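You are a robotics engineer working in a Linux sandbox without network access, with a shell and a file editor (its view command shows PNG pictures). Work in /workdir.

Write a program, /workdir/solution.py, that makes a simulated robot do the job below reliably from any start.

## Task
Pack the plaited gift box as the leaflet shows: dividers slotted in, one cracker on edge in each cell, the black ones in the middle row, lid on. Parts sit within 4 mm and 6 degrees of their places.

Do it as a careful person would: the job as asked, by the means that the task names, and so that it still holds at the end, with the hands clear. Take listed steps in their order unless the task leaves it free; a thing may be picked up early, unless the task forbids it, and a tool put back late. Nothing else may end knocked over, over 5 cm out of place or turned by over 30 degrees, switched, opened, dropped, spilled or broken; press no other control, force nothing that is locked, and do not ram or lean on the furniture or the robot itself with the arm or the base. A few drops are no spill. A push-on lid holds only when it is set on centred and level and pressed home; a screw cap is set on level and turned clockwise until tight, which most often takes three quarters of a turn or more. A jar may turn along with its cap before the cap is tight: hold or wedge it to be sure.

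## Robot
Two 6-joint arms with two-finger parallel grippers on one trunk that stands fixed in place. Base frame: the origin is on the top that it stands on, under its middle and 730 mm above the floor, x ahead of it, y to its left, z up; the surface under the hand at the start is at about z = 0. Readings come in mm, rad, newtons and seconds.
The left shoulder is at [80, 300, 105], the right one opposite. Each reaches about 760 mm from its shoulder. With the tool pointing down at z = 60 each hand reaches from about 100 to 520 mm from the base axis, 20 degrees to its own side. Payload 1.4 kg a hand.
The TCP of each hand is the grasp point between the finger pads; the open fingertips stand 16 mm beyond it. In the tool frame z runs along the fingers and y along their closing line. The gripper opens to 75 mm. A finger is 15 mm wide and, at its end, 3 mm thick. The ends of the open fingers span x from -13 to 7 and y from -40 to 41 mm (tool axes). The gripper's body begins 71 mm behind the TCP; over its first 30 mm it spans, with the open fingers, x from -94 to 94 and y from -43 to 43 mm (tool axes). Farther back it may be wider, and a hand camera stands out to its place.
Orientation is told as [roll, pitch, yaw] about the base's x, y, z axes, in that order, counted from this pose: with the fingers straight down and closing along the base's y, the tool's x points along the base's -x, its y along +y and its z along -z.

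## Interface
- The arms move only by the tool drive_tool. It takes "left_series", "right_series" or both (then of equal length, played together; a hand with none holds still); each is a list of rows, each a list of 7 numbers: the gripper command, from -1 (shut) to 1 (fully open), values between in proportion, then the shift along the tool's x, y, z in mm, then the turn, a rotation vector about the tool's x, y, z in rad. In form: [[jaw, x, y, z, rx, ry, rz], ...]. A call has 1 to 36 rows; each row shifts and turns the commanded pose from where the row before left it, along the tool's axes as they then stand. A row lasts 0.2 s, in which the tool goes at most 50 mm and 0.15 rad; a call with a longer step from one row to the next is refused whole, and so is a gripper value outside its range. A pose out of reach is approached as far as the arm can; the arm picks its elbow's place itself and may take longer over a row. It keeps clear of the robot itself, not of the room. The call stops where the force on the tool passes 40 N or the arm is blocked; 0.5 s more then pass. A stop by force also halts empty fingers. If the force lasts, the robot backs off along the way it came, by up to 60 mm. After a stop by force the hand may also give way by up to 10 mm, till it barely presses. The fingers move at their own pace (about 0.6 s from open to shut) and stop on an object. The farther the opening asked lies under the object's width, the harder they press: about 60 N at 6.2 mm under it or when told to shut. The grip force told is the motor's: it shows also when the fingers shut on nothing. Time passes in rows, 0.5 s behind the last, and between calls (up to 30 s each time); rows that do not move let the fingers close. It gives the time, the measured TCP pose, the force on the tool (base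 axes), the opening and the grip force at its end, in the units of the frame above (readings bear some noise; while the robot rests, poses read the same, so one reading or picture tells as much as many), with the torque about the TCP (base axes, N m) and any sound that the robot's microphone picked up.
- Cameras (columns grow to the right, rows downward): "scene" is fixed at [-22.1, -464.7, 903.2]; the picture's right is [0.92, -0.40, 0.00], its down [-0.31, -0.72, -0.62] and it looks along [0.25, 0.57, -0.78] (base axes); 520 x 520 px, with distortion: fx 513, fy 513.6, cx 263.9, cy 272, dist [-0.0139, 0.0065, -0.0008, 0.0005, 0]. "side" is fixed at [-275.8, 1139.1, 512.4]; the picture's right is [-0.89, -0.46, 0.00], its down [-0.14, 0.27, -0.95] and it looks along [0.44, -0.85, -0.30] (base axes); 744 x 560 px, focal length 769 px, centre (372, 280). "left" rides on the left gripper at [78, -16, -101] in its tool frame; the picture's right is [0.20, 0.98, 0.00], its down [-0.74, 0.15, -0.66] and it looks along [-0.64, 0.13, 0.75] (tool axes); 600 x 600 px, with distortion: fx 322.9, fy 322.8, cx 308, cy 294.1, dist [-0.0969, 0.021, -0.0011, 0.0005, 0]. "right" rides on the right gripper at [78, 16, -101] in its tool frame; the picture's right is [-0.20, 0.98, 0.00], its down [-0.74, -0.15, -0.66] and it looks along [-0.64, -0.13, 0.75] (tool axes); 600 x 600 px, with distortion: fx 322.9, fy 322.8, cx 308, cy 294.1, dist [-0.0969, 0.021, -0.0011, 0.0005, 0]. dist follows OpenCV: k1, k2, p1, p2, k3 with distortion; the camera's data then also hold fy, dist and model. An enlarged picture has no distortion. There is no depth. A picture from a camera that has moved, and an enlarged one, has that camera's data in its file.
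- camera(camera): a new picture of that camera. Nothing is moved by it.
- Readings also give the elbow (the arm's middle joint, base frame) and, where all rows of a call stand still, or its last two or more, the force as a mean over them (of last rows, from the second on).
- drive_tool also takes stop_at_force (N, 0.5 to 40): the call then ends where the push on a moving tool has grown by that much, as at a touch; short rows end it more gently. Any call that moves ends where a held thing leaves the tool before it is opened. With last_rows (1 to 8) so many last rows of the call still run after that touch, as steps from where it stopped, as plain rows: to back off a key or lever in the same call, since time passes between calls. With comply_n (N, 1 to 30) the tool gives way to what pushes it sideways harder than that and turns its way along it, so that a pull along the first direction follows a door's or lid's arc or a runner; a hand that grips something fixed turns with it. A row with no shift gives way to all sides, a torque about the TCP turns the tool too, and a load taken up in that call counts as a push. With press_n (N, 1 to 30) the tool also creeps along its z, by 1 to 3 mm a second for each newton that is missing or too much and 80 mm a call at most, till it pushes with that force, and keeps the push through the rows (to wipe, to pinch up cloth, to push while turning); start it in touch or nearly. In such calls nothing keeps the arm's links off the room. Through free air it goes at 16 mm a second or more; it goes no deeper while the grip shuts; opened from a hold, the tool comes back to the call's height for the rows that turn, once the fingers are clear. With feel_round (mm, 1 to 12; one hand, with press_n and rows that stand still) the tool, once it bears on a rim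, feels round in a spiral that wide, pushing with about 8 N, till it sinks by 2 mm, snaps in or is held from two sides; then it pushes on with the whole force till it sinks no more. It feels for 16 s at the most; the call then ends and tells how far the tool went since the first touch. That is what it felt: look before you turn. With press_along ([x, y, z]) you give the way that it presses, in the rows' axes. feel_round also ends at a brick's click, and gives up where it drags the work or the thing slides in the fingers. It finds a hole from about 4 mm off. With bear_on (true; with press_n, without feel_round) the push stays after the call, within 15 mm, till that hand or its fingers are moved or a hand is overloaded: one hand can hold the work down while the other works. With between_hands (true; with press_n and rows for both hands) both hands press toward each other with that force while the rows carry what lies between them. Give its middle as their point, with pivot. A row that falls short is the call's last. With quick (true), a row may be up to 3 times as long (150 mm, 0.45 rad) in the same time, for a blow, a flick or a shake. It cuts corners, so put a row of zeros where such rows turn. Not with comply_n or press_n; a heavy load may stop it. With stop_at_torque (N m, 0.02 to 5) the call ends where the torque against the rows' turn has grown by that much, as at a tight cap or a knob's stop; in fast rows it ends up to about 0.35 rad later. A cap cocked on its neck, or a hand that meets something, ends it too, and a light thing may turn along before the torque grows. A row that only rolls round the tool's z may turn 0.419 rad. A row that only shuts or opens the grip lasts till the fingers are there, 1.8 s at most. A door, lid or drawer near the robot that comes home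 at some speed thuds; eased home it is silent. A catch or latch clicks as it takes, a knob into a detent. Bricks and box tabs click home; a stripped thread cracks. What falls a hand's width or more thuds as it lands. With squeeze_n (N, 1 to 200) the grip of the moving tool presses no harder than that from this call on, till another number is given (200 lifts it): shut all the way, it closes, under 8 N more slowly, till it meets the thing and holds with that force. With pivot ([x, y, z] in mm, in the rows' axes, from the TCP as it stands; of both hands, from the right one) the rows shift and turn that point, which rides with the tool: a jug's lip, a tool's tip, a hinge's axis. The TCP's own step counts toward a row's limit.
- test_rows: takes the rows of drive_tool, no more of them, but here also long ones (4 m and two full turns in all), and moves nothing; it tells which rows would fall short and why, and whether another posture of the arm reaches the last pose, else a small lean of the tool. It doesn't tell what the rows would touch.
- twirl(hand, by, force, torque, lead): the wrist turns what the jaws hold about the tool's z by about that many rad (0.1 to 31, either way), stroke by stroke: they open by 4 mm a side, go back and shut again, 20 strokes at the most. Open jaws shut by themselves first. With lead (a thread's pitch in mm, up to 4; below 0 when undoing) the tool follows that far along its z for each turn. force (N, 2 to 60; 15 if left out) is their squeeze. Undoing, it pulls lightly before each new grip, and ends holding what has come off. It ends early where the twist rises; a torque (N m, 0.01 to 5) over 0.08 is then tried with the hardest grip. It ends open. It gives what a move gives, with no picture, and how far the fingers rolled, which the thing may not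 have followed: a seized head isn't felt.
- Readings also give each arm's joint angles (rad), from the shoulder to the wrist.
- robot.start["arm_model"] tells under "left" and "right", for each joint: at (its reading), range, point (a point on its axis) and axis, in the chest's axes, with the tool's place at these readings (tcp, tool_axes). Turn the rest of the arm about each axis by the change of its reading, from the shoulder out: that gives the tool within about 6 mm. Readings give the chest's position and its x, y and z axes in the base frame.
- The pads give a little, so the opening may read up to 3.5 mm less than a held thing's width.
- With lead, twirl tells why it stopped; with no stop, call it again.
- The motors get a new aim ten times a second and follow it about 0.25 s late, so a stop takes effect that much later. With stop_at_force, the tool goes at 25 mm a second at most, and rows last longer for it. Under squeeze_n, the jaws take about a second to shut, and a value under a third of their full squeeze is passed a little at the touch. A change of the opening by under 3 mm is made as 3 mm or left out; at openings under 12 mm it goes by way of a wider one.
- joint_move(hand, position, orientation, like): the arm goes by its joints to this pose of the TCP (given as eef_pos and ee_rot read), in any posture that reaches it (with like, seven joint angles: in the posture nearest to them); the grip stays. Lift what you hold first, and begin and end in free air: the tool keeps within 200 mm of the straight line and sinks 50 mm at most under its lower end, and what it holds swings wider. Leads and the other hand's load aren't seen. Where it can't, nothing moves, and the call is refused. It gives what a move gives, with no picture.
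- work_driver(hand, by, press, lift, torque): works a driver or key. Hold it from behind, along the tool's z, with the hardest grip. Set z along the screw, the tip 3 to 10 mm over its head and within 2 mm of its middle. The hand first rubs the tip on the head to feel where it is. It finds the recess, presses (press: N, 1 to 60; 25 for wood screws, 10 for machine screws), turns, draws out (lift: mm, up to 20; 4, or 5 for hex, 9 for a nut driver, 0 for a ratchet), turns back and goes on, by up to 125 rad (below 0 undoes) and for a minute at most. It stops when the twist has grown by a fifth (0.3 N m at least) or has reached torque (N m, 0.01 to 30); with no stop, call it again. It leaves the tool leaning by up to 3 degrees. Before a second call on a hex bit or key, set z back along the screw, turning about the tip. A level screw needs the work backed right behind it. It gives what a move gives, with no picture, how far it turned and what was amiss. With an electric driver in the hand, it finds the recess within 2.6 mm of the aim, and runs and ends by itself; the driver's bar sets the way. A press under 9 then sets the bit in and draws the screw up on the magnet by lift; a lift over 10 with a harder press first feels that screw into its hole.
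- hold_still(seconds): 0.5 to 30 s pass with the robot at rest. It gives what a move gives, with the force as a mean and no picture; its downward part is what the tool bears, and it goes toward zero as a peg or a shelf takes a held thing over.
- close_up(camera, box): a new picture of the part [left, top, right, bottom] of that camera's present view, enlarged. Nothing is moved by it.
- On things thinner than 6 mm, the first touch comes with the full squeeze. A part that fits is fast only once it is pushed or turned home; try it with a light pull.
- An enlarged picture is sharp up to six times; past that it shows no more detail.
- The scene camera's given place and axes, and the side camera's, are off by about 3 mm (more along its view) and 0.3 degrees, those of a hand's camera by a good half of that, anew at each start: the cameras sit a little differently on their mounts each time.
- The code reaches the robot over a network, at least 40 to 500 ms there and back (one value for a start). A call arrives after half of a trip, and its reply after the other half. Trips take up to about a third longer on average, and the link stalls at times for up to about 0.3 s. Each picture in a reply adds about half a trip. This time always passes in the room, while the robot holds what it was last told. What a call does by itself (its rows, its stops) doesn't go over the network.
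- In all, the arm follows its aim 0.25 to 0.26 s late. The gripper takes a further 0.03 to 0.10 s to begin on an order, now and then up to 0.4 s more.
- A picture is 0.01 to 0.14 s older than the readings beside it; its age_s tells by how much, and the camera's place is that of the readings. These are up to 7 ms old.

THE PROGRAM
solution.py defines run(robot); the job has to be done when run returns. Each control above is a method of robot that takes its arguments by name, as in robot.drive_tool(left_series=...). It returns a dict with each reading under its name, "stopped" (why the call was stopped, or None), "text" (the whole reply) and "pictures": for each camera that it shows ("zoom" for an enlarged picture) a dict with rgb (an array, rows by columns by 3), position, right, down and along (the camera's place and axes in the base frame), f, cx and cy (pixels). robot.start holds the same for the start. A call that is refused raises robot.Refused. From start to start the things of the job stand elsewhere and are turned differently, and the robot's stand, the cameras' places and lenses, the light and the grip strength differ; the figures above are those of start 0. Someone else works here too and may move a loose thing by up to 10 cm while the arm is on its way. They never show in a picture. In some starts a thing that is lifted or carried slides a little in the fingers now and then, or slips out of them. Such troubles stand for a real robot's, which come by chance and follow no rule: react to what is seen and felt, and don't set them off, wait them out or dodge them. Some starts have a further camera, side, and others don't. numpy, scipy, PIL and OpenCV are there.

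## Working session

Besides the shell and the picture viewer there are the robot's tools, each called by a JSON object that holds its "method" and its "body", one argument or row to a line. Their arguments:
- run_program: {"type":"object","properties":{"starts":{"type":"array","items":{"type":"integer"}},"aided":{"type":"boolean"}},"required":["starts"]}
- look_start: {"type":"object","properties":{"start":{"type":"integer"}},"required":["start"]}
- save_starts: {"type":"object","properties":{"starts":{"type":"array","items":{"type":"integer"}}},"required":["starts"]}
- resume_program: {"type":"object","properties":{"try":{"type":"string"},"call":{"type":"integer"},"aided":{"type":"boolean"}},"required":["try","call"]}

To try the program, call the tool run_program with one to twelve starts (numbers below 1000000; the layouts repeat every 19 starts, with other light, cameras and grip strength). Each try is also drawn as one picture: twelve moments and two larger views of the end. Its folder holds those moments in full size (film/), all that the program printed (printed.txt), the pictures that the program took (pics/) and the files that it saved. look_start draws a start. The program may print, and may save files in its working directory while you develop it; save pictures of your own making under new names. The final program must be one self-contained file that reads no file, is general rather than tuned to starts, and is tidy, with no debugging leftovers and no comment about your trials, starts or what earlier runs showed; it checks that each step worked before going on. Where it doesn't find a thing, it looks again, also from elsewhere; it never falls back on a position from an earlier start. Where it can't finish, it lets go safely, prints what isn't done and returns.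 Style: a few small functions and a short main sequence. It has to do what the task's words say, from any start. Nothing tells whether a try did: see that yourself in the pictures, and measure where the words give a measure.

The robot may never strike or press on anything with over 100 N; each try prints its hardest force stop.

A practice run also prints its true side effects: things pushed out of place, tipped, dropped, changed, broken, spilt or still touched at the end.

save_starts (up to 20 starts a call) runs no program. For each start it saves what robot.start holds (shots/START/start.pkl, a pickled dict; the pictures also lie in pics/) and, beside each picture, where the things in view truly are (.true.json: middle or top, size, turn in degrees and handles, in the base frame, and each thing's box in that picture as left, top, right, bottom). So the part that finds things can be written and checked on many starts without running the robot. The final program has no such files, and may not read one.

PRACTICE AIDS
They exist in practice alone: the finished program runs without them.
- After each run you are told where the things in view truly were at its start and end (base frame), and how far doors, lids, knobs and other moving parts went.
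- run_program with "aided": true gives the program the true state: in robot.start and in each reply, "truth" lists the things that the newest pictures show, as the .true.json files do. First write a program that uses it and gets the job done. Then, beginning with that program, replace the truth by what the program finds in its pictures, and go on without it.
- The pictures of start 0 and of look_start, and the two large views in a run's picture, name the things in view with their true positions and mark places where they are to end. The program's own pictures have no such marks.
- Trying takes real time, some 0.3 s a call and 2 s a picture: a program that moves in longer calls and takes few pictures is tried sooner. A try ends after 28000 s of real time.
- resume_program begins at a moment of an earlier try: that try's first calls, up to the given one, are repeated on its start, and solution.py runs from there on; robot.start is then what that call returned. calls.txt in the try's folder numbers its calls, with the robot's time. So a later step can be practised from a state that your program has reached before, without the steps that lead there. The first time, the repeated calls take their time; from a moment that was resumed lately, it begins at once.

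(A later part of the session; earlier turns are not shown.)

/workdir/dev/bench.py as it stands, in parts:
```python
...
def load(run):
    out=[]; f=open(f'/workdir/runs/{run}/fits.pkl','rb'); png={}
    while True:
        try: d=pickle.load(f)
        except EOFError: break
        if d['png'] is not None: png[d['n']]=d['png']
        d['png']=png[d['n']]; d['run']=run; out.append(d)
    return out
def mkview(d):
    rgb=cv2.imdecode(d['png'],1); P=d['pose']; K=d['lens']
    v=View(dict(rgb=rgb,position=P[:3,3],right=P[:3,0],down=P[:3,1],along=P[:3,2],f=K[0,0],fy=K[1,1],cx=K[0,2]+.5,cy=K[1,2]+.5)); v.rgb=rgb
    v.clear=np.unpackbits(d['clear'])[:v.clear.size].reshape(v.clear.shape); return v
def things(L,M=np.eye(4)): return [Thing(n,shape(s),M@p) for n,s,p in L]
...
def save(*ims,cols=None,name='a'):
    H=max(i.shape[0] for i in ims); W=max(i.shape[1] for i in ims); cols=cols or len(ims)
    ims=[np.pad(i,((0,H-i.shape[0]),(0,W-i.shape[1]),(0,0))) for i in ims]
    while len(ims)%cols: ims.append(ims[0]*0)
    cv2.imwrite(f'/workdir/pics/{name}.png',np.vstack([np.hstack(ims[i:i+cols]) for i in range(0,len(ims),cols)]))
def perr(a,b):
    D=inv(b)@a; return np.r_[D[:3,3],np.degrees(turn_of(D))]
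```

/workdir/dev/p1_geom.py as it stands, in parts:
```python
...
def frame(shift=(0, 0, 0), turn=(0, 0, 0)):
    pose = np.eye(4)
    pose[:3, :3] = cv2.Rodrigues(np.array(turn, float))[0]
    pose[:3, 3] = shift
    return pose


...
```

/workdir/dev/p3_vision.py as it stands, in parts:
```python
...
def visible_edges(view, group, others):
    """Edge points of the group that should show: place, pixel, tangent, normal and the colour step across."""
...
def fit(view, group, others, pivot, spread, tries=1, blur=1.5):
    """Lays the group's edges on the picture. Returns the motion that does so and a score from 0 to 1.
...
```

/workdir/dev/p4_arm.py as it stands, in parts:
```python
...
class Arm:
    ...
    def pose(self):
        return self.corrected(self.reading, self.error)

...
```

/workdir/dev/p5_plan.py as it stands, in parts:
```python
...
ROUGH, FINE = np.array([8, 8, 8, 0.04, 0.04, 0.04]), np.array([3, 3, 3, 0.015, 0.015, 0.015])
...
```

```bash
cd /workdir/dev; cat p6_job.py; cat dbg.py; cat rep.py; cat bench.py
```

```text
class Packer:
    """Knows where the things are and moves them."""

    def __init__(self, robot):
        self.robot, self.arms = robot, [Arm(robot, 'left'), Arm(robot, 'right')]
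        self.things, self.box, self.packed = [], None, []

    def family(self, holder):
        return [thing for thing in self.things if thing.holder is holder]

    def rest(self, group):
        return [thing for thing in self.things if thing not in group]

    def missing(self):
        return [name for name, (count, _) in SOUGHT.items() for _ in range(count - sum(t.name == name for t in self.things))]

    def survey(self):
        """Finds the block, the stands, the box and the lid."""
        for view in outlooks(self.robot, self.arms):
            centres = [centre for centre in cuboid((210, 410), range(-700, 701, 200), [0])
                       if view.shows(view.pixels(centre + slab(60, 60, [0]))).any()]
            for name in dict.fromkeys(self.missing()):
                view.hide([corners(self.family(thing)) for thing in self.things if thing.holder is thing])
                groups = [[Thing(*part[:2], frame((0, *part[2:]))) for part in parts] for parts in SOUGHT[name][1]]
                for score, group in sorted((place for group in groups for place in scan(view, group, centres)), key=lambda place: -place[0]):
                    if score > 0.32 and name in self.missing() and all(norm((group[0].pose - t.pose)[:2, 3]) > 70 for t in self.things):
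                        for thing in group:
                            thing.holder = group[0]
                        self.things += group
            if not self.missing():
                self.box = next(thing for thing in self.things if thing.name == 'box')
                return
        raise Trouble('not found: ' + ', '.join(self.missing()))

    def seek(self, holder):
        """Finds a holder that is no longer where it was."""
        group = self.family(holder)
        for view in outlooks(self.robot, self.arms):
            score, found = max(scan(view, group, holder.pose[:3, 3] + slab(70, 70, [0]), self.rest(group)), key=lambda place: place[0])
            if score > 0.32:
                for thing, there in zip(group, found):
                    thing.pose = there.pose
                return
        raise Trouble(f'the {holder.name} is not to be found')

    def sight(self, arm, holder, spread=FINE, also=()):
        """Looks at a holder and its parts, and learns from that where the hand truly is."""
        group = self.family(holder)
        view = arm.look(None if spread is ROUGH and not also else corners([*group, *also]))
        view.hide([solid for other in self.arms if other is not arm for solid in other.hand_solids()])
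        motion, score = fit(view, group, self.rest(group), frame(view.pose[:3, 3]), spread, tries=5 if spread is ROUGH else 2)
        if score < LEAST_SCORE[holder.name] * (1 if spread is ROUGH else 0.7):
            raise Lost(holder)
        arm.correct(inv(motion))
        view.pose = inv(motion) @ view.pose
        return view

    def match(self, view, part, pivot, spread):
        """The part's pose that fits the view best, and the score of that."""
        motion, score = fit(view, [part], self.rest([part]), pivot, spread, blur=3 if part.name in CRACKER else 1.5)
        return motion @ part.pose, score

    def pick(self, arm, part, grip):
        """Homes in on a part, grips it and draws it out."""
        handling = HANDLING[part.name]
        for other in self.arms:
            if other is not arm and not other.parked:
                other.park()
        arm.set_jaws(handling.width + 20)
        arm.travel(part.pose @ grip)
        self.sight(arm, part.holder, ROUGH)
        for height in (34, 27, 21, 13, 6, 0):
            arm.line(above(part.pose @ grip, height))
            view = self.sight(arm, part.holder)
            if height == 21 and part.holder is not part:
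                pose, score = self.match(view, part, part.pose, IN_HOLDER)
                part.pose = pose if score > 0.35 else part.pose
        for _ in range(3):
            off = inv(arm.pose()) @ part.pose @ grip
            if abs(off[1, 3]) < 0.9:
                break
            arm.shift(arm.pose()[:3, 1] * off[1, 3])
            self.sight(arm, part.holder)
        off = inv(arm.pose()) @ part.pose @ grip
        note('GRIP', perr(arm.pose(), part.pose @ grip), 'mount', (arm.given_mount - arm.mount)[:3, 3], len(arm.mount_errors))
        if part.name in CRACKER:
            arm.pinch(handling.width)
        else:
            arm.set_jaws(0)
        if not arm.holds(handling.width):
            raise Trouble('the fingers shut on nothing')
        part.holder, arm.hold = None, frame(off[:3, 3] * (1, 0, 1), turn_of(off) * (0, 1, 0)) @ inv(grip)
        if not arm.shift((0, 0, 35), stride=8):
            raise Trouble('slipped in lift')

    def watch(self, eye, arm, part, spread=FINE):
        """Looks at the box and at the part in the hand."""
        if not arm.holds(HANDLING[part.name].width):
            raise Trouble('it has slipped out of the fingers')
        part.pose = arm.pose() @ arm.hold
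        view = self.sight(eye, self.box, spread, [part] if eye is not arm else [])
        part.pose = arm.pose() @ arm.hold
        if eye is not arm:
            motion, _ = fit(view, [part], self.rest([part]), arm.pose(), spread, tries=5 if spread is ROUGH else 2)
            arm.correct(motion)
            part.pose = arm.pose() @ arm.hold
            return
        pose, score = self.match(view, part, part.pose @ frame(inv(arm.hold)[:3, 3]), IN_HAND)
        if score > 0.25:
            if gap(pose, part.pose, part.shape.corners) > 4:
                arm.hold = inv(arm.pose()) @ pose
            part.pose = pose

    def enter(self, eye, arm, part, goal):
        """Lowers the part step by step, keeping it lined up; tells whether it has entered."""
        handling, aim = HANDLING[part.name], goal
        for height in handling.entry + np.array([28, 21, 15, 10, 6, 2, -2, -6, -10]):
            arm.line(above(aim, height) @ inv(part.pose) @ arm.pose(), stride=5)
            for nudges in itertools.count():
                self.watch(eye, arm, part)
                off = inv(goal) @ part.pose
                note('ERR', height, perr(part.pose, goal), compare(part, self.box))
                if height > handling.entry or off[2, 3] < max(height + 3, handling.entry - 5):
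                    break
                if nudges == 3:
                    return False
                downhill = goal[:3, :2] @ (off[:2, 2] * handling.nudge)
                nudge = 1.3 * downhill / (norm(downhill) + 1e-9)
                aim = frame(nudge) @ aim
                arm.shift(nudge)
        return True

    def place(self, arm, part, goal):
        """Carries a part over its place, lines it up, lowers it home and lets go."""
        handling = HANDLING[part.name]
        if not arm.travel(goal @ inv(arm.hold), np.vstack([FINGERTIPS, mapped(arm.hold, part.shape.corners)])):
            raise Trouble('slipped in travel')
        eye = arm
        if part.name == 'lid':
            eye = next(other for other in self.arms if other is not arm)
            eye.set_jaws(75)
            eye.travel(lookout(eye, self.box))
        self.watch(eye, arm, part, ROUGH)
        if not any(self.enter(eye, arm, part, goal) for _ in range(3)):
            raise Trouble('it does not go in')
        for height in (27, 18, 11, 5, -1) if part.name in CRACKER else (6, -2):
            if part.name in CRACKER:
                arm.line(above(goal, height) @ inv(part.pose) @ arm.pose(), stride=5)
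            else:
                arm.shift((0, 0, min(0, height + goal[2, 3] - part.pose[2, 3])))
            self.watch(eye, arm, part)
            note('ERR', height, perr(part.pose, goal), compare(part, self.box))
        arm.set_jaws(handling.width + handling.slack)
        arm.hold = None
        arm.shift((0, 0, 30), stride=6)
        part.pose, part.holder = goal, self.box
        pose, score = self.match(self.sight(eye, self.box), part, goal, np.array([2, 2, 2, 0.03, 0.01, 0.02]))
        note('AFTER', round(score, 2), perr(pose, goal), compare(Thing(part.name, part.shape, pose), self.box))

    def pack(self, name, place):
        goal = self.box.pose @ place
        part = min((thing for thing in self.things if thing.name == name and thing not in self.packed),
                   key=lambda thing: norm(thing.pose[:2, 3] - goal[:2, 3]))
        for _ in range(3):
            arm, grip, way = plan(self.arms, part, goal)
            note('==', name, arm.side, grip[:3, 2], part.pose[:3, 3])
            try:
                self.pick(arm, part, grip)
            except Lost as lost:
                self.seek(lost.args[0])
                continue
            self.place(arm, part, way)
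            self.packed.append(part)
            return
        raise Trouble('it could not be taken')


class Lost(Trouble):
    pass


def run(robot):
    note((robot := Spy(robot)) and '')
    packer = Packer(robot)
    try:
        packer.survey()
        note([(t.name, t.pose[:2, 3], round(np.degrees(yaw_of(t.pose)))) for t in packer.things])
        for name, place in STEPS:
            try:
                packer.pack(name, place)
            except Trouble as trouble:
                print(name, repr(trouble)[:40], end='; ')
                note('TROUBLE', name, repr(trouble), [(t['name'], t['centre'], t['yaw'], t['tilt']) for t in truth(robot) or [] if name in t['name']])
                if name == 'lid' or 'slipped' not in repr(trouble):
                    break
                for arm in packer.arms:
                    arm.hold = None
                    arm.set_jaws(30)
                packer.things = [t for t in packer.things if t.holder]
    except Trouble as trouble:
        print('Not done:', name, repr(trouble))
    for arm in packer.arms:
        arm.park(2.4, STRETCHED)
    scene_shot(robot, 'end', packer.box.pose[:3, 3] + (0, 0, 40))


# ---- development hooks
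import pickle as _pk, time as _tm
np.set_printoptions(precision=1,suppress=True,linewidth=200)
_N=[0]; _ROBOT=[None]
def note(*a,reply=None):
    if reply is not None: a[0].reply=reply; return
    with open('log.txt','a') as f: print(*a,file=f)
def perr(a,b):
    D=inv(b)@a; return np.r_[D[:3,3],np.degrees(turn_of(D))]
_scan=scan
def scan(view,group,*a,**k):
    fit.quiet=True; r=_scan(view,group,*a,**k); fit.quiet=False
    note('  scan',view.n,group[0].name,[(round(s,2),*g[0].pose[:2,3].round().tolist(),round(np.degrees(yaw_of(g[0].pose)))) for s,g in sorted([(float(s),g) for s,g in r],key=lambda p:-p[0])[:3]]); cv2.imwrite('v%03d.jpg'%view.n,view.draw,[1,85]); return r
_vinit=View.__init__
def _v2(self,p):
    _vinit(self,p); self.rgb=p['rgb']; _N[0]+=1; self.n=_N[0]; self.draw=p['rgb'][:,:,::-1].copy(); self.k=0
View.__init__=_v2
def _names():
    d={id(v):k for k,v in globals().items() if isinstance(v,Shape)}; d.update({id(v):'C'+k for k,v in CRACKER.items()}); return d
_fit=fit
def fit(view,group,others,pivot,spread,*a,**k):
    M,sc=_fit(view,group,others,pivot,spread,*a,**k)
    if getattr(fit,'quiet',False): return M,sc
    if group[0].name=='fingers': note('   fing %03d sc %.2f'%(view.n,sc),M[:3,3]); return M,sc
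    D=inv(pivot)@M@pivot; moved=[Thing(t.name,t.shape,M@t.pose) for t in group]
    pts=visible_edges(view,moved,others)[1]
    note('   fit %03d %-14s sc %.2f n %d d'%(view.n,group[0].name[:14],sc,len(pts)),D[:3,3],np.degrees(turn_of(D)))
    if view.k==0:
        e=cv2.morphologyEx(view.clear,cv2.MORPH_GRADIENT,np.ones((2,2),np.uint8))>0; view.draw[e]=(0,0,255)
    for u in pts: cv2.circle(view.draw,(int(u[0]*16),int(u[1]*16)),12,[(255,255,0),(0,255,0),(255,0,255)][view.k%3],-1,cv2.LINE_AA,4)
    view.k+=1; cv2.imwrite('v%03d.jpg'%view.n,view.draw,[1,85]); nm=_names()
    pk=lambda L:[(t.name,nm[id(t.shape)],t.pose) for t in L]
    _pk.dump(dict(n=view.n,pose=view.pose,lens=view.lens,clear=np.packbits(view.clear),group=pk(group),others=pk(others),pivot=pivot,spread=spread,a=a,k=k,M=M,sc=sc,png=cv2.imencode('.png',view.rgb)[1] if view.k==1 else None),open('fits.pkl','ab'))
    return M,sc
_drive=Arm.drive
def _d2(self,rows,**o):
    ok=_drive(self,rows,**o); r=self.reply; s=self.side
    note('  %s t%.0f n%d'%(s[0],r['clock'],len(rows)),'sum',np.sum(rows,0)[:3],'at',self.pose()[:3,3],'F',r[s+'_wrist_force'],'op',r[s+'_opening'],r[s+'_grasp_force'],(r['stopped'] or '')[:110],[v for k,v in r.items() if 'sound' in k or 'hear' in k] or '')
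    return ok
Arm.drive=_d2
def truth(robot):
    return robot.camera(camera='scene').get('truth')
def scene_shot(robot,name,P,half=130,cam='scene'):
    p=robot.start['pictures'][cam] if cam in robot.start['pictures'] else None
    x=(np.array(P)-p['position'])@np.c_[p['right'],p['down'],p['along']]; u=x[:2]/x[2]*p['f']+[p['cx'],p['cy']]; r=half/x[2]*p['f']
    q=robot.close_up(camera=cam,box=[int(v) for v in (u[0]-r,u[1]-r,u[0]+r,u[1]+r)]); cv2.imwrite(name+'.png',q['pictures']['zoom']['rgb'][:,:,::-1]); return q
_SEEN=[]; _BOX=[None]
_LAST=[[]]
def _tlog(r):
    _LAST[0]=r.get('truth') or []
    T=[t for t in (r.get('truth') or []) if any(w in t['name'] for w in ('divider','cracker','plaited','cooling','slotted'))]
    for t in T:
        if t['name']=='plaited gift box' and _BOX[0] is None: _BOX[0]=np.array(t['centre'])*(1,1,0)
    out=[]
    for t in T:
        key=(t['name'],tuple(t['centre']),t['yaw'],t['tilt'])
        if key in _SEEN: continue
        old=[k for k in _SEEN if k[0]==key[0] and norm(np.subtract(k[1],key[1]))<30]
        for k in old: _SEEN.remove(k)
        _SEEN.append(key); c=np.array(t['centre'])-(_BOX[0] if _BOX[0] is not None else 0)
        out.append('%s(%d,%d,%d)y%d t%d'%(t['name'].split()[0 if 'plaited' not in t['name'] else -1],*c,t['yaw'],t['tilt']))
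    out=[o for o in out if int(o.split(',')[2].split(')')[0])<46 or o.startswith('lid')]
    if out: note('      T',' '.join(out))
class Spy:
    def __init__(s,robot): s.r=robot; s.start=robot.start; s.Refused=robot.Refused; _tlog(robot.start)
    def __getattr__(s,k):
        f=getattr(s.r,k)
        def g(**a):
            r=f(**a)
            if r.get('pictures'): _tlog(r)
            if k=='drive_tool' and ('press_n' in a): note('   TEXT',[l for l in r['text'].split('\n') if not l.startswith(('left_','right_','chest','clock'))])
            return r
        return g

def compare(part,box):
    """truth minus estimate, in the part's axes, relative to the box"""
    word={'lid':'plaited lid','long':'long c','short':'short b'}.get(part.name,part.name+' fried')
    B=[k for k in _SEEN if k[0]=='plaited gift box']
    if not B: return ''
    c=mapped(part.pose,(part.shape.corners.max(0)+part.shape.corners.min(0))/2); off=(np.array(B[-1][1])-box.pose[:3,3])*(1,1,0)
    T=[t for t in _LAST[0] if t['name'].startswith(word)]
    if not T: return ''
    t=min(T,key=lambda t:norm(t['centre']-off-c)); d=(t['centre']-off-c)@part.pose[:3,:3]
    return 'true-est %s y%d t%d'%(d,(t['yaw']+45)%90-45,t['tilt']) if norm(d)<40 else ''
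import re,sys,numpy as np
np.set_printoptions(precision=1,suppress=True,linewidth=200)
num=lambda s:[float(x) for x in s.split()]
for run in sys.argv[1:]:
    print(run); S=open(f'runs/{run}/log.txt').read().split('\n== ')[1:]
    for s in S:
        L=s.split('\n'); E=[l for l in L if l.startswith('ERR')]; te=[num(re.search(r'true-est \[(.*?)\]',l).group(1)) for l in E[:6] if 'true-est' in l]
        g=[l for l in L if l.startswith('GRIP')]; a=[l for l in L if l.startswith('AFTER')]
        T=[w for l in L if l.startswith('      T') for w in re.findall(r'(\w+\(.*?\)y\S+ t\d+)',l) if w.startswith(L[0].split()[0])]
        print(' ',L[0].split()[0][:5].ljust(5),L[0].split()[1][0],'n',len(E),'te',np.mean(te,0) if te else '','last',np.array(num(re.search(r'\[(.*?)\]',E[-1]).group(1)))[:3] if E else '',T[-1][len(L[0].split()[0]):] if T else '',[l[:150] for l in L if l.startswith('TROUBLE') or 'stopped' in l] or '')
import pickle,sys,time,os
def lib(*files):
    g={}
    exec(''.join(open('/workdir/dev/'+f).read() for f in files),g); return g
G=lib('p1_geom.py','p2_models.py','p3_vision.py','p4_arm.py','p5_plan.py'); globals().update({k:v for k,v in G.items() if not k.startswith('__')})
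np.set_printoptions(precision=2,suppress=True,linewidth=180)
def shape(n): return CRACKER[n[1:]] if n[0]=='C' and n[1:] in CRACKER else G[n]
def load(run):
    out=[]; f=open(f'/workdir/runs/{run}/fits.pkl','rb'); png={}
    while True:
        try: d=pickle.load(f)
        except EOFError: break
        if d['png'] is not None: png[d['n']]=d['png']
        d['png']=png[d['n']]; d['run']=run; out.append(d)
    return out
def mkview(d):
    rgb=cv2.imdecode(d['png'],1); P=d['pose']; K=d['lens']
    v=View(dict(rgb=rgb,position=P[:3,3],right=P[:3,0],down=P[:3,1],along=P[:3,2],f=K[0,0],fy=K[1,1],cx=K[0,2]+.5,cy=K[1,2]+.5)); v.rgb=rgb
    v.clear=np.unpackbits(d['clear'])[:v.clear.size].reshape(v.clear.shape); return v
def things(L,M=np.eye(4)): return [Thing(n,shape(s),M@p) for n,s,p in L]
def draw(v,group,others=(),im=None,col=(255,255,0)):
    im=v.rgb[:,:,::-1].copy() if im is None else im
    for u in visible_edges(v,group,others)[1]: cv2.circle(im,(int(u[0]*16),int(u[1]*16)),12,col,-1,cv2.LINE_AA,4)
    return im
def save(*ims,cols=None,name='a'):
    H=max(i.shape[0] for i in ims); W=max(i.shape[1] for i in ims); cols=cols or len(ims)
    ims=[np.pad(i,((0,H-i.shape[0]),(0,W-i.shape[1]),(0,0))) for i in ims]
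    while len(ims)%cols: ims.append(ims[0]*0)
    cv2.imwrite(f'/workdir/pics/{name}.png',np.vstack([np.hstack(ims[i:i+cols]) for i in range(0,len(ims),cols)]))
def perr(a,b):
    D=inv(b)@a; return np.r_[D[:3,3],np.degrees(turn_of(D))]
```

```bash
cd /workdir; for s in 1 4 8; do echo "--- $s"; awk '/^== lid/{f=1} f' runs/021_start$s/log.txt | grep -v fing | sed -n '28,75p' | cut -c1-170; done
```

```text
--- 1
      T lid(0,4,117)y-92 t3
   fit 225 short          sc 0.29 n 1005 d [0.1 0.5 0.4] [-0.1  0.   0. ]
   fit 225 lid            sc 0.38 n 670 d [-1.3 -1.9  0.4] [0.1 0.  0.1]
ERR 46 [ 2.5 -2.3 46.4  0.1  0.  -0.3] true-est [-7.5  2.3 -5.4] y-2 t3
  l t641 n2 sum [6.7 2.3 4. ] at [289.9 -18.1 146.8] F [-1.1, 0.3, -1.4] op 15.2 54.0  
      T lid(2,7,111)y-92 t3
   fit 226 short          sc 0.29 n 976 d [-0.1  0.8  1.1] [-0.2  0.  -0. ]
   fit 226 lid            sc 0.38 n 718 d [-0.8 -0.3 -0.8] [-0.1  0.2 -0.2]
ERR 39 [-0.3 -0.6 40.4 -0.1  0.2 -0. ] true-est [-7.8  2.5 -5.4] y-2 t3
  l t643 n2 sum [4.7 0.5 5.7] at [290.7 -18.5 141.1] F [1.6, -0.9, 0.5] op 15.2 54.1  
      T lid(4,7,103)y-91 t3
   fit 227 short          sc 0.30 n 959 d [-0.3  0.8  1.1] [-0.3 -0.  -0. ]
   fit 227 lid            sc 0.41 n 728 d [-0.3  0.1 -0. ] [-0.1  0.3  0. ]
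ERR 33 [ 0.2  1.  33.8  0.2  0.2  0.1] true-est [-8.3  3.2 -6.8] y-1 t3
  l t645 n2 sum [ 4.1 -0.7  4.1] at [289.6 -19.1 135.4] F [0.3, -1.0, 2.5] op 15.2 54.1  
      T lid(4,7,98)y-91 t3
   fit 228 short          sc 0.27 n 867 d [0.1 0.3 0.2] [-0.   0.1 -0. ]
   fit 228 lid            sc 0.41 n 731 d [ 0.   0.6 -0.7] [-0.1  0.1 -0.1]
ERR 28 [ 0.2  0.3 28.5  0.1  0.2  0.1] true-est [-8.3  3.7 -6.5] y-1 t3
  l t646 n1 sum [ 3.2 -0.2  3.1] at [290.9 -18.6 135.3] F [-0.1, -0.7, 3.1] op 15.2 53.7  
      T lid(4,7,97)y-92 t3
   fit 229 short          sc 0.27 n 874 d [-0.   0.1  0.2] [-0. -0. -0.]
   fit 229 lid            sc 0.41 n 735 d [-0.3 -0.2  0.3] [ 0.5  0.5 -0.2]
ERR 24 [ 0.3  0.2 27.7 -0.4  0.4  0. ] true-est [-8.5  3.6 -6.7] y-2 t3
  l t648 n2 sum [ 5.6 -0.7  5.4] at [291.  -19.6 133.6] F [0.1, 0.2, 5.1] op 15.2 54.0  
      T lid(4,6,96)y-91 t2 black(-1,-40,44)y-90 t90
   fit 230 short          sc 0.26 n 865 d [-0.1 -0.1  0.1] [ 0.  0. -0.]
   fit 230 lid            sc 0.43 n 733 d [-0.5 -0.3  0.1] [ 0.5  2.9 -0.6]
ERR 20 [ 0.   0.5 26.1 -0.2  1.5  0.3] true-est [-7.8  3.4 -6.3] y-1 t2
  l t650 n3 sum [ 8.3 -0.9  6.3] at [290.1 -22.3 131.5] F [0.9, -1.2, 7.1] op 15.2 53.7  
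      T lid(4,5,94)y-92 t0
   fit 231 short          sc 0.23 n 809 d [-0.2 -0.2  0.2] [-0. -0. -0.]
   fit 231 lid            sc 0.46 n 666 d [-0.1  0.4 -0.3] [ 0.1  4.  -0.3]
ERR 16 [ 0.3  0.1 23.9 -0.3  3.  -0. ] true-est [-7.9  3.7 -6.3] y-2 t0
  l t652 n1 sum [ 0.9 -0.1 -0.9] at [290.5 -21.9 131.9] F [0.6, 0.3, 5.4] op 15.2 53.8  
   fit 232 short          sc 0.25 n 741 d [-0.2 -0.1  0.1] [-0. -0. -0.]
   fit 232 lid            sc 0.45 n 663 d [0.1 0.1 0.1] [ 0.2  0.7 -0.2]
ERR 16 [-0.1  0.2 23.8 -0.4  3.1  0. ] true-est [-7.5  3.6 -6.1] y-2 t0
  l t654 n1 sum [ 0.9 -0.2 -0.9] at [291.  -21.5 131.6] F [1.3, -1.3, 4.6] op 15.2 54.0  
      T long(-18,-1,32)y-90 t0
   fit 233 short          sc 0.26 n 712 d [-0.1  0.2  0.1] [-0.  0. -0.]
   fit 233 lid            sc 0.45 n 669 d [-0.4 -0.3  0.1] [-0.   0.1 -0. ]
ERR 16 [-0.1  0.1 23.8 -0.5  3.1  0. ] true-est [-7.5  3.6 -6.2] y-2 t0
  l t656 n1 sum [ 0.9 -0.2 -0.9] at [290.5 -21.7 131.8] F [1.4, -0.8, 5.8] op 15.2 54.0  
      T pink(-35,-39,43)y-90 t90
   fit 234 short          sc 0.25 n 716 d [-0.2  0.1  0. ] [-0. -0. -0.]
   fit 234 lid            sc 0.45 n 661 d [-0.   0.1 -0. ] [-0.   0.2 -0. ]
ERR 16 [-0.3  0.2 23.9 -0.3  3.1  0.1] true-est [-7.3  3.7 -6.2] y-2 t0
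--- 4
   fit 210 short          sc 0.27 n 1129 d [ 0.8 -0.7 -1. ] [-0.  -0.2 -0.1]
   fit 210 lid            sc 0.33 n 707 d [-1.1  0.6  0.2] [-0.   0.1 -0.2]
ERR 46 [ 0.8 -0.2 46.4  0.  -0.7 -0.2] true-est [11.5  3.3 -6.6] y0 t2
  r t614 n2 sum [ 2.6 -0.3  7.1] at [298.8   8.4 149.3] F [-0.1, 0.4, -0.3] op 15.2 51.7  
      T lid(3,-13,109)y-90 t3
   fit 211 short          sc 0.27 n 1061 d [ 0.2  0.1 -0.4] [-0.1  0.  -0. ]
   fit 211 lid            sc 0.35 n 718 d [-0.1  0.2 -0.9] [-0.  -0.3  0. ]
ERR 39 [ 0.8  0.7 39.8 -0.   0.2 -0.5] true-est [12.1  3.5 -6.8] y0 t3
  r t616 n2 sum [1.4 0.7 6.7] at [298.5   9.4 144. ] F [0.6, 0.5, -0.7] op 15.2 51.6  
      T lid(4,-13,103)y-89 t3
   fit 212 short          sc 0.27 n 1050 d [-0.1  0.1 -0.5] [-0.1 -0.1 -0. ]
   fit 212 lid            sc 0.36 n 735 d [ 1.  -0.7 -0. ] [-0.  -0.1  0.2]
ERR 33 [ 0.5  1.5 33.3  0.1  0.3 -0. ] true-est [12.4  3.6 -6.3] y1 t3
  r t618 n2 sum [1.1 1.4 5.3] at [298.6   8.9 139.2] F [0.0, -0.3, -0.4] op 15.2 52.0  
      T lid(4,-13,99)y-89 t3
   fit 213 short          sc 0.24 n 967 d [-2.   4.3  2.3] [-0.3  1.   0.5]
   fit 213 lid            sc 0.36 n 742 d [5.8 0.  0.1] [ 1.1 -0.3  0.1]
ERR 28 [ 5.2  2.1 27.   1.1  0.6 -0.3] true-est [ 7.4  3.6 -4. ] y1 t3
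  r t620 n2 sum [-4.6  0.9  4.8] at [297.2   9.5 135.4] F [-1.7, -2.1, -1.3] op 15.2 52.0  
      T lid(3,-6,97)y-89 t2
   fit 214 short          sc 0.23 n 891 d [-0.5  1.2 -0.1] [-0.2  0.1  0.1]
   fit 214 lid            sc 0.37 n 694 d [ 1.8 -0.5  0.2] [ 0.2 -0.3  0. ]
ERR 24 [ 0.9  0.7 24.3  0.7  0.4  0.2] true-est [ 4.9  3.8 -3.3] y1 t2
  r t621 n1 sum [ 0.1 -0.2  4.5] at [297.7   8.4 134.2] F [-0.8, -1.4, 1.6] op 15.2 52.6  
   fit 215 short          sc 0.24 n 884 d [-0.2  0.5 -0.5] [-0.1 -0.   0. ]
   fit 215 lid            sc 0.37 n 694 d [ 0.7 -0.3  0.1] [ 0.1  0.  -0.1]
ERR 20 [ 1.1  0.7 23.5  0.5  0.4  0.2] true-est [ 4.7  3.6 -2.5] y1 t2
  r t623 n2 sum [ 1.  -0.   7.6] at [298.5   8.1 132.8] F [0.6, -0.2, 3.7] op 15.2 52.7  
      T lid(3,-6,96)y-89 t1
   fit 216 short          sc 0.23 n 877 d [ 0.3  0.4 -0.3] [-0.1  0.  -0.1]
   fit 216 lid            sc 0.38 n 697 d [ 0.2  0.2 -0.3] [-0.1  0.1 -0. ]
ERR 16 [ 1.2  0.7 22.6  0.3  0.1  0.2] true-est [ 4.7  3.5 -2.6] y1 t1
  r t625 n1 sum [-0.6 -1.2  0.2] at [298.2   7.9 132.9] F [-0.2, -0.2, 3.6] op 15.2 52.0  
   fit 217 short          sc 0.23 n 877 d [ 0.1  0.2 -0.5] [-0.1 -0.  -0. ]
   fit 217 lid            sc 0.38 n 695 d [ 0.  -0.   0.1] [ 0.1 -0.1 -0. ]
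ERR 16 [ 1.2  0.7 22.4  0.2  0.2  0.3] true-est [ 4.7  3.5 -2.4] y1 t1
  r t627 n1 sum [-0.8 -1.   0.3] at [298.8   8.5 131.7] F [0.1, -0.4, 4.0] op 15.2 51.8  
      T lid(3,-6,94)y-89 t0
   fit 218 short          sc 0.20 n 867 d [ 0.6  0.2 -0.6] [-0.2  0.1 -0. ]
   fit 218 lid            sc 0.39 n 697 d [-0.   0.2  0.4] [-0.3  0.3 -0. ]
ERR 16 [ 1.   0.5 20.9 -0.1 -0.3  0.3] true-est [ 5.1  3.4 -2.9] y1 t0
  r t628 n1 sum [ 1.2  0.4 -0.4] at [298.8   8.3 131.4] F [-0.4, 0.2, 2.9] op 15.2 52.1  
   fit 219 short          sc 0.21 n 817 d [ 0.5 -0.1  0.5] [-0.1  0.  -0. ]
   fit 219 lid            sc 0.40 n 677 d [-0.2  0.5  1.4] [-0.  -0.1 -0. ]
ERR 16 [ 0.7  0.3 19.7 -0.1 -0.2  0.3] true-est [ 5.4  3.6 -1.7] y1 t0
  r t631 n6 sum [ -9.1   1.1 -24.6] at [299.   10.3 147.6] F [-2.0, -1.6, -0.6] op 15.2 52.0  
      T lid(3,-4,111)y-89 t0
   fit 220 short          sc 0.26 n 1044 d [1.6 2.6 1.5] [ 0.4 -0.1 -0.6]
--- 8
   fit 209 short          sc 0.34 n 917 d [-0.3  0.6  0.1] [ 0.1 -0.1 -0. ]
   fit 209 lid            sc 0.41 n 570 d [ 0.5 -0.2 -0.3] [ 0.2 -0.  -0. ]
ERR 46 [ 2.5  0.1 46.5 -0.  -0.2 -0.3] true-est [ 0.6 -0.1 -0.5] y0 t0
  r t600 n2 sum [ 0.2 -0.3  7.8] at [291.  -31.6 152.6] F [1.0, 1.1, 0.5] op 15.2 57.3  
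      T lid(3,-1,116)y-90 t0
   fit 210 short          sc 0.33 n 814 d [ 0.   0.1 -0.2] [-0.  -0.1 -0.1]
   fit 210 lid            sc 0.43 n 579 d [-0.3 -0.2  0.1] [-0.1 -0.1  0. ]
ERR 39 [ 0.1  2.4 39.9  0.1  0.2 -0.3] true-est [ 0.8 -0.3  0.1] y0 t0
  r t602 n2 sum [1.7 2.  6.7] at [289.9 -32.6 143.4] F [-1.3, -0.5, -0.9] op 15.2 56.9  
      T lid(2,-2,106)y-90 t0
   fit 211 short          sc 0.32 n 707 d [ 0.4 -0.2 -0.1] [-0.  -0.  -0.1]
   fit 211 lid            sc 0.48 n 582 d [-0.4 -0.2  0. ] [-0.2  0.  -0.2]
ERR 33 [ 1.4  0.8 30.9 -0.2 -0.1 -0.1] true-est [ 0.6  0.  -0.9] y0 t0
  r t604 n1 sum [-0.4  1.   3.2] at [288.1 -29.9 141.4] F [0.8, 0.4, -0.4] op 15.2 56.9  
      T lid(1,-1,104)y-90 t0
   fit 212 short          sc 0.31 n 656 d [ 0.5 -0.2 -0.1] [-0.  -0.  -0.1]
   fit 212 lid            sc 0.49 n 592 d [ 0.5 -1.1 -0. ] [ 0.  -0.1  0. ]
ERR 28 [-0.2  0.2 28.6  0.1 -0.2  0.5] true-est [ 1.3 -0.2 -0.6] y0 t0
  r t605 n1 sum [1.9 0.1 4.3] at [289.1 -30.7 136.9] F [1.0, 0.7, -0.1] op 15.2 56.9  
      T lid(0,-1,100)y-90 t0
   fit 213 short          sc 0.30 n 601 d [ 0.5 -0.1  0.4] [ 0.1  0.1 -0.1]
   fit 213 lid            sc 0.51 n 593 d [-0.1  0.2  0.3] [-0.   0.1 -0.2]
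ERR 24 [-0.3 -0.1 24.   0.1 -0.1  0.2] true-est [ 1.3 -0.9 -0. ] y0 t0
  r t607 n1 sum [ 1.7 -0.2  3.7] at [288.8 -30.4 132.3] F [0.3, 0.8, 0.4] op 15.2 57.4  
      T lid(0,-1,95)y-90 t0
   fit 214 short          sc 0.28 n 491 d [-0.2 -0.4  0.2] [-0.1  0.2  0.2]
   fit 214 lid            sc 0.54 n 562 d [-0.1  0.7  0.4] [ 0.3 -0.1  0.1]
ERR 20 [-0.7 -0.6 19.3  0.3  0.   0. ] true-est [ 1.7 -0.2 -0.3] y0 t0
  r t609 n1 sum [ 1.8 -0.9  2.8] at [288.5 -31.2 129. ] F [-1.9, -0.8, -1.1] op 15.2 57.4  
      T lid(0,-1,93)y-90 t0
   fit 215 short          sc 0.27 n 486 d [ 0.  -0.   0.1] [ 0.  0. -0.]
   fit 215 lid            sc 0.55 n 563 d [-0.7  0.7 -0. ] [-0.   0.1 -0.2]
ERR 16 [-0.4 -1.  16.6  0.1  0.1  0.1] true-est [1.4 0.1 0.4] y0 t0
  r t610 n1 sum [ 1.9 -1.3  4.2] at [289.1 -30.9 127.5] F [-1.7, -0.7, -2.6] op 15.2 57.3  
      T lid(1,-1,91)y-90 t0 black(2,40,44)y-90 t90 yellow(37,40,44)y-90 t90
   fit 216 short          sc 0.27 n 483 d [ 0.  -0.1  0.1] [0. 0. 0.]
   fit 216 lid            sc 0.56 n 563 d [-0.2  0.1 -0.1] [ 0.1 -0.1  0. ]
ERR 12 [-0.4  0.2 15.   0.2  0.2 -0. ] true-est [ 1.3 -0.1  0. ] y0 t0
  r t612 n2 sum [ 2.4 -0.3  6.5] at [289.9 -30.  121.8] F [-0.7, -0.1, -0.9] op 15.2 56.9  
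      T lid(2,-1,85)y-90 t0
   fit 217 short          sc 0.27 n 466 d [ 0.1 -0.   0.1] [ 0.  0. -0.]
   fit 217 lid            sc 0.58 n 559 d [ 0.3 -0.1 -0. ] [-0.1 -0.1  0. ]
ERR 8 [-0.6  1.   9.1  0.1  0.1 -0. ] true-est [ 1.6  0.  -0.1] y0 t0
  r t614 n1 sum [ 1.  -0.1  2.9] at [289.9 -30.6 119.4] F [-0.1, -0.7, -0.5] op 15.2 57.5  
      T lid(2,-1,83)y-90 t0
   fit 218 short          sc 0.29 n 435 d [1.6 0.8 0.2] [-0.3  0.1 -0.3]
   fit 218 lid            sc 0.59 n 559 d [ 0.8 -0.3  1.5] [-0.1 -0.2 -0.3]
ERR 6 [-0.4  1.4  5.   0.2  0.3  0.3] true-est [ 1.2 -0.3  2. ] y0 t0
```

```bash
cd /workdir; python3 - <<'E'
import cv2,numpy as np
ims=[cv2.imread(f'runs/021_start{s}/v{n}.jpg') for s,n in ((1,227),(4,212),(8,211))]
print([i.shape for i in ims])
cv2.imwrite('pics/a.png',np.hstack([cv2.resize(i,(660,660)) for i in ims]))
E
```

```text
[(600, 600, 3), (600, 600, 3), (600, 600, 3)]
```

View /workdir/pics/a.png

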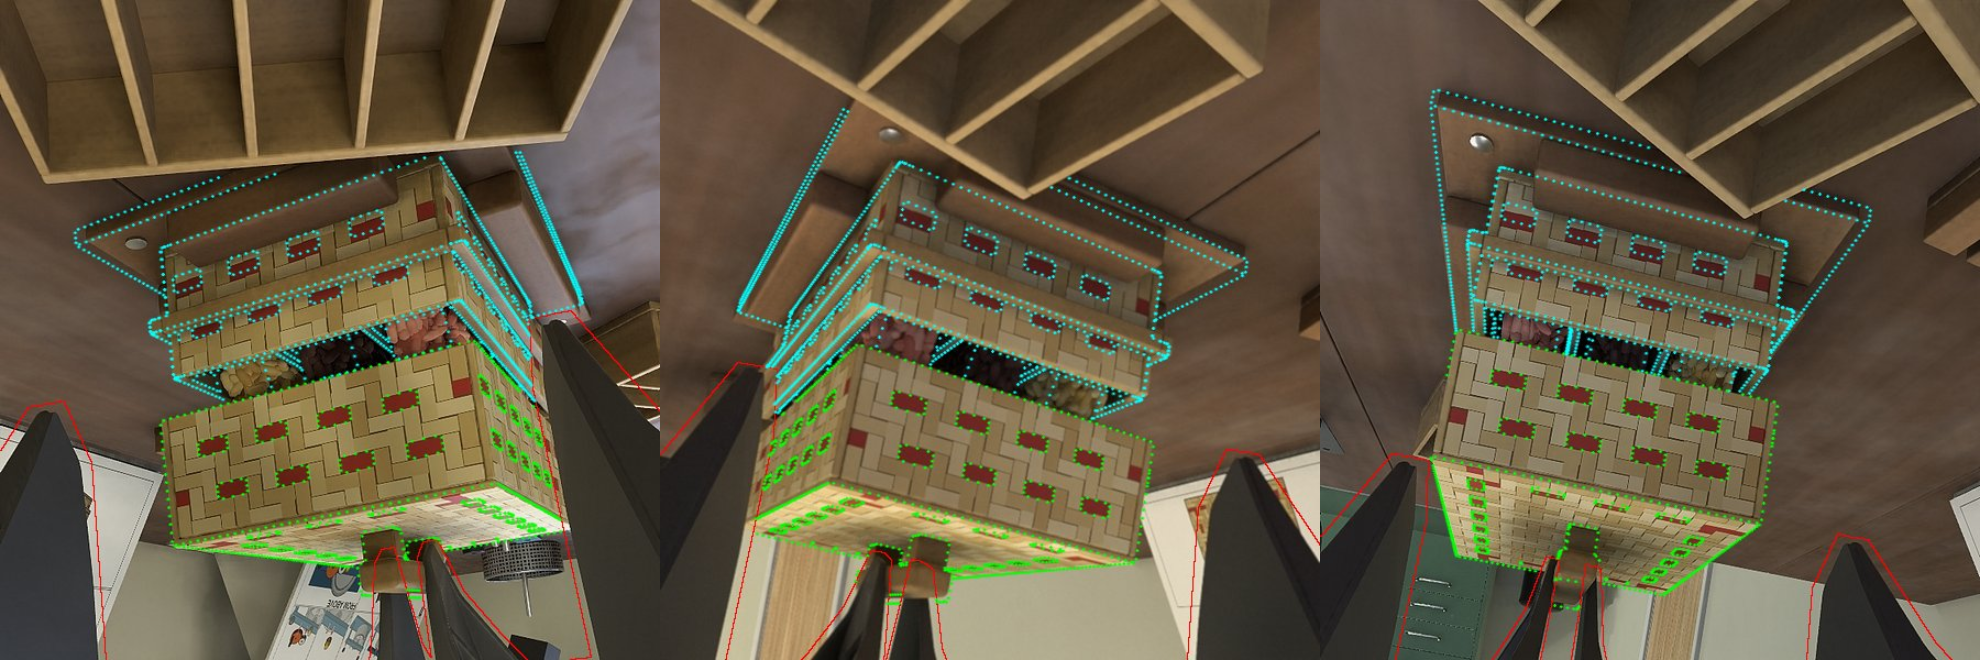

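```bash
cd /workdir/dev; cat > t11.py <<'E'
from bench import *
for run,n in (('021_start1',227),('021_start4',212),('021_start8',211)):
    D=[d for d in load(run) if d['n']==n]; d=D[0]; v=mkview(d); g=things(d['group'],d['M']); o=things(d['others'])
    L=things(D[1]['group'],D[1]['M'])
    print(run,d['sc'])
    for name,gg in (('all',g),('box',[t for t in g if t.name=='box'])):
        oo=o+[t for t in g if t not in gg]
        for tries in (5,20):
            t=time.time(); M,sc=fit(v,gg,oo,frame(v.pose[:3,3]),ROUGH,tries=tries)
            b=[t for t in g if t.name=='box'][0]
            print(name,tries,round(sc,2),perr(M@b.pose,b.pose),round(time.time()-t,1))
        M,sc=fit(v,gg,oo,b.pose@frame((0,0,40)),np.array([8,8,5,.04,.04,.04]),tries=10)
        print(name,'pivot box',round(sc,2),perr(M@b.pose,b.pose))
E
python3 t11.py
```

```text
021_start1 0.2953303071151242
all 5 0.29 [ 0.01  0.21 -0.7  -0.04 -0.42 -0.1 ] 1.0
all 20 0.29 [ 0.02  0.19 -0.66 -0.04 -0.4  -0.09] 4.0
all pivot box 0.29 [ 0.08  0.21 -0.71 -0.04 -0.45 -0.1 ]
box 5 0.29 [-0.    0.2  -0.67 -0.05 -0.4  -0.09] 0.8
box 20 0.29 [-0.02  0.21 -0.7  -0.06 -0.41 -0.09] 3.3
box pivot box 0.29 [ 0.03  0.22 -0.74 -0.06 -0.45 -0.1 ]
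021_start4 0.2706516124660269
all 5 0.27 [-0.54 -0.16  0.19 -0.03  0.03  0.07] 1.0
all 20 0.28 [-1.03 -0.28  0.3  -0.07  0.08  0.13] 4.1
all pivot box 0.28 [-0.9  -0.24  0.24 -0.06  0.08  0.12]
box 5 0.26 [-0.08 -0.02  0.02  0.   -0.01  0.  ] 0.9
box 20 0.27 [-1.69 -0.49  0.47 -0.15  0.14  0.23] 3.6
box pivot box 0.27 [-0.62 -0.16  0.14 -0.05  0.06  0.08]
021_start8 0.3209031172030847
all 5 0.31 [ 0.05 -0.07 -0.08 -0.05  0.02 -0.03] 0.8
all 20 0.32 [ 0.1  -0.21 -0.45  0.    0.24 -0.16] 3.3
all pivot box 0.31 [-0.01 -0.11 -0.3  -0.09  0.15 -0.05]
box 5 0.33 [ 0.11 -0.27 -0.61 -0.05  0.31 -0.18] 0.7
box 20 0.33 [ 0.1  -0.28 -0.61 -0.06  0.31 -0.19] 2.6
box pivot box 0.35 [ 5.16  1.08  8.49  0.13 -5.6   0.64]
```

```bash
cd /workdir/dev; cat > t11.py <<'E'
from bench import *
ims=[]
for run,n in (('021_start1',227),('021_start8',211)):
    D=[d for d in load(run) if d['n']==n]; d=D[0]; v=mkview(d); g=things(d['group'],d['M']); o=things(d['others'])
    b=[t for t in g if t.name=='box']
    raw=v.rgb[:,:,::-1].copy(); 
    big=cv2.resize(raw,None,fx=2,fy=2,interpolation=cv2.INTER_CUBIC); big2=big.copy()
    for u in visible_edges(v,b,o+[t for t in g if t not in b])[1]: cv2.circle(big2,(int((u[0]*2+.5)*16),int((u[1]*2+.5)*16)),16,(255,255,0),-1,cv2.LINE_AA,4)
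    ims+=[big[140:800,100:1100][::-1,::-1],big2[140:800,100:1100][::-1,::-1]]
save(*ims,cols=2)
E
python3 t11.py
```

```text
(no output)
```

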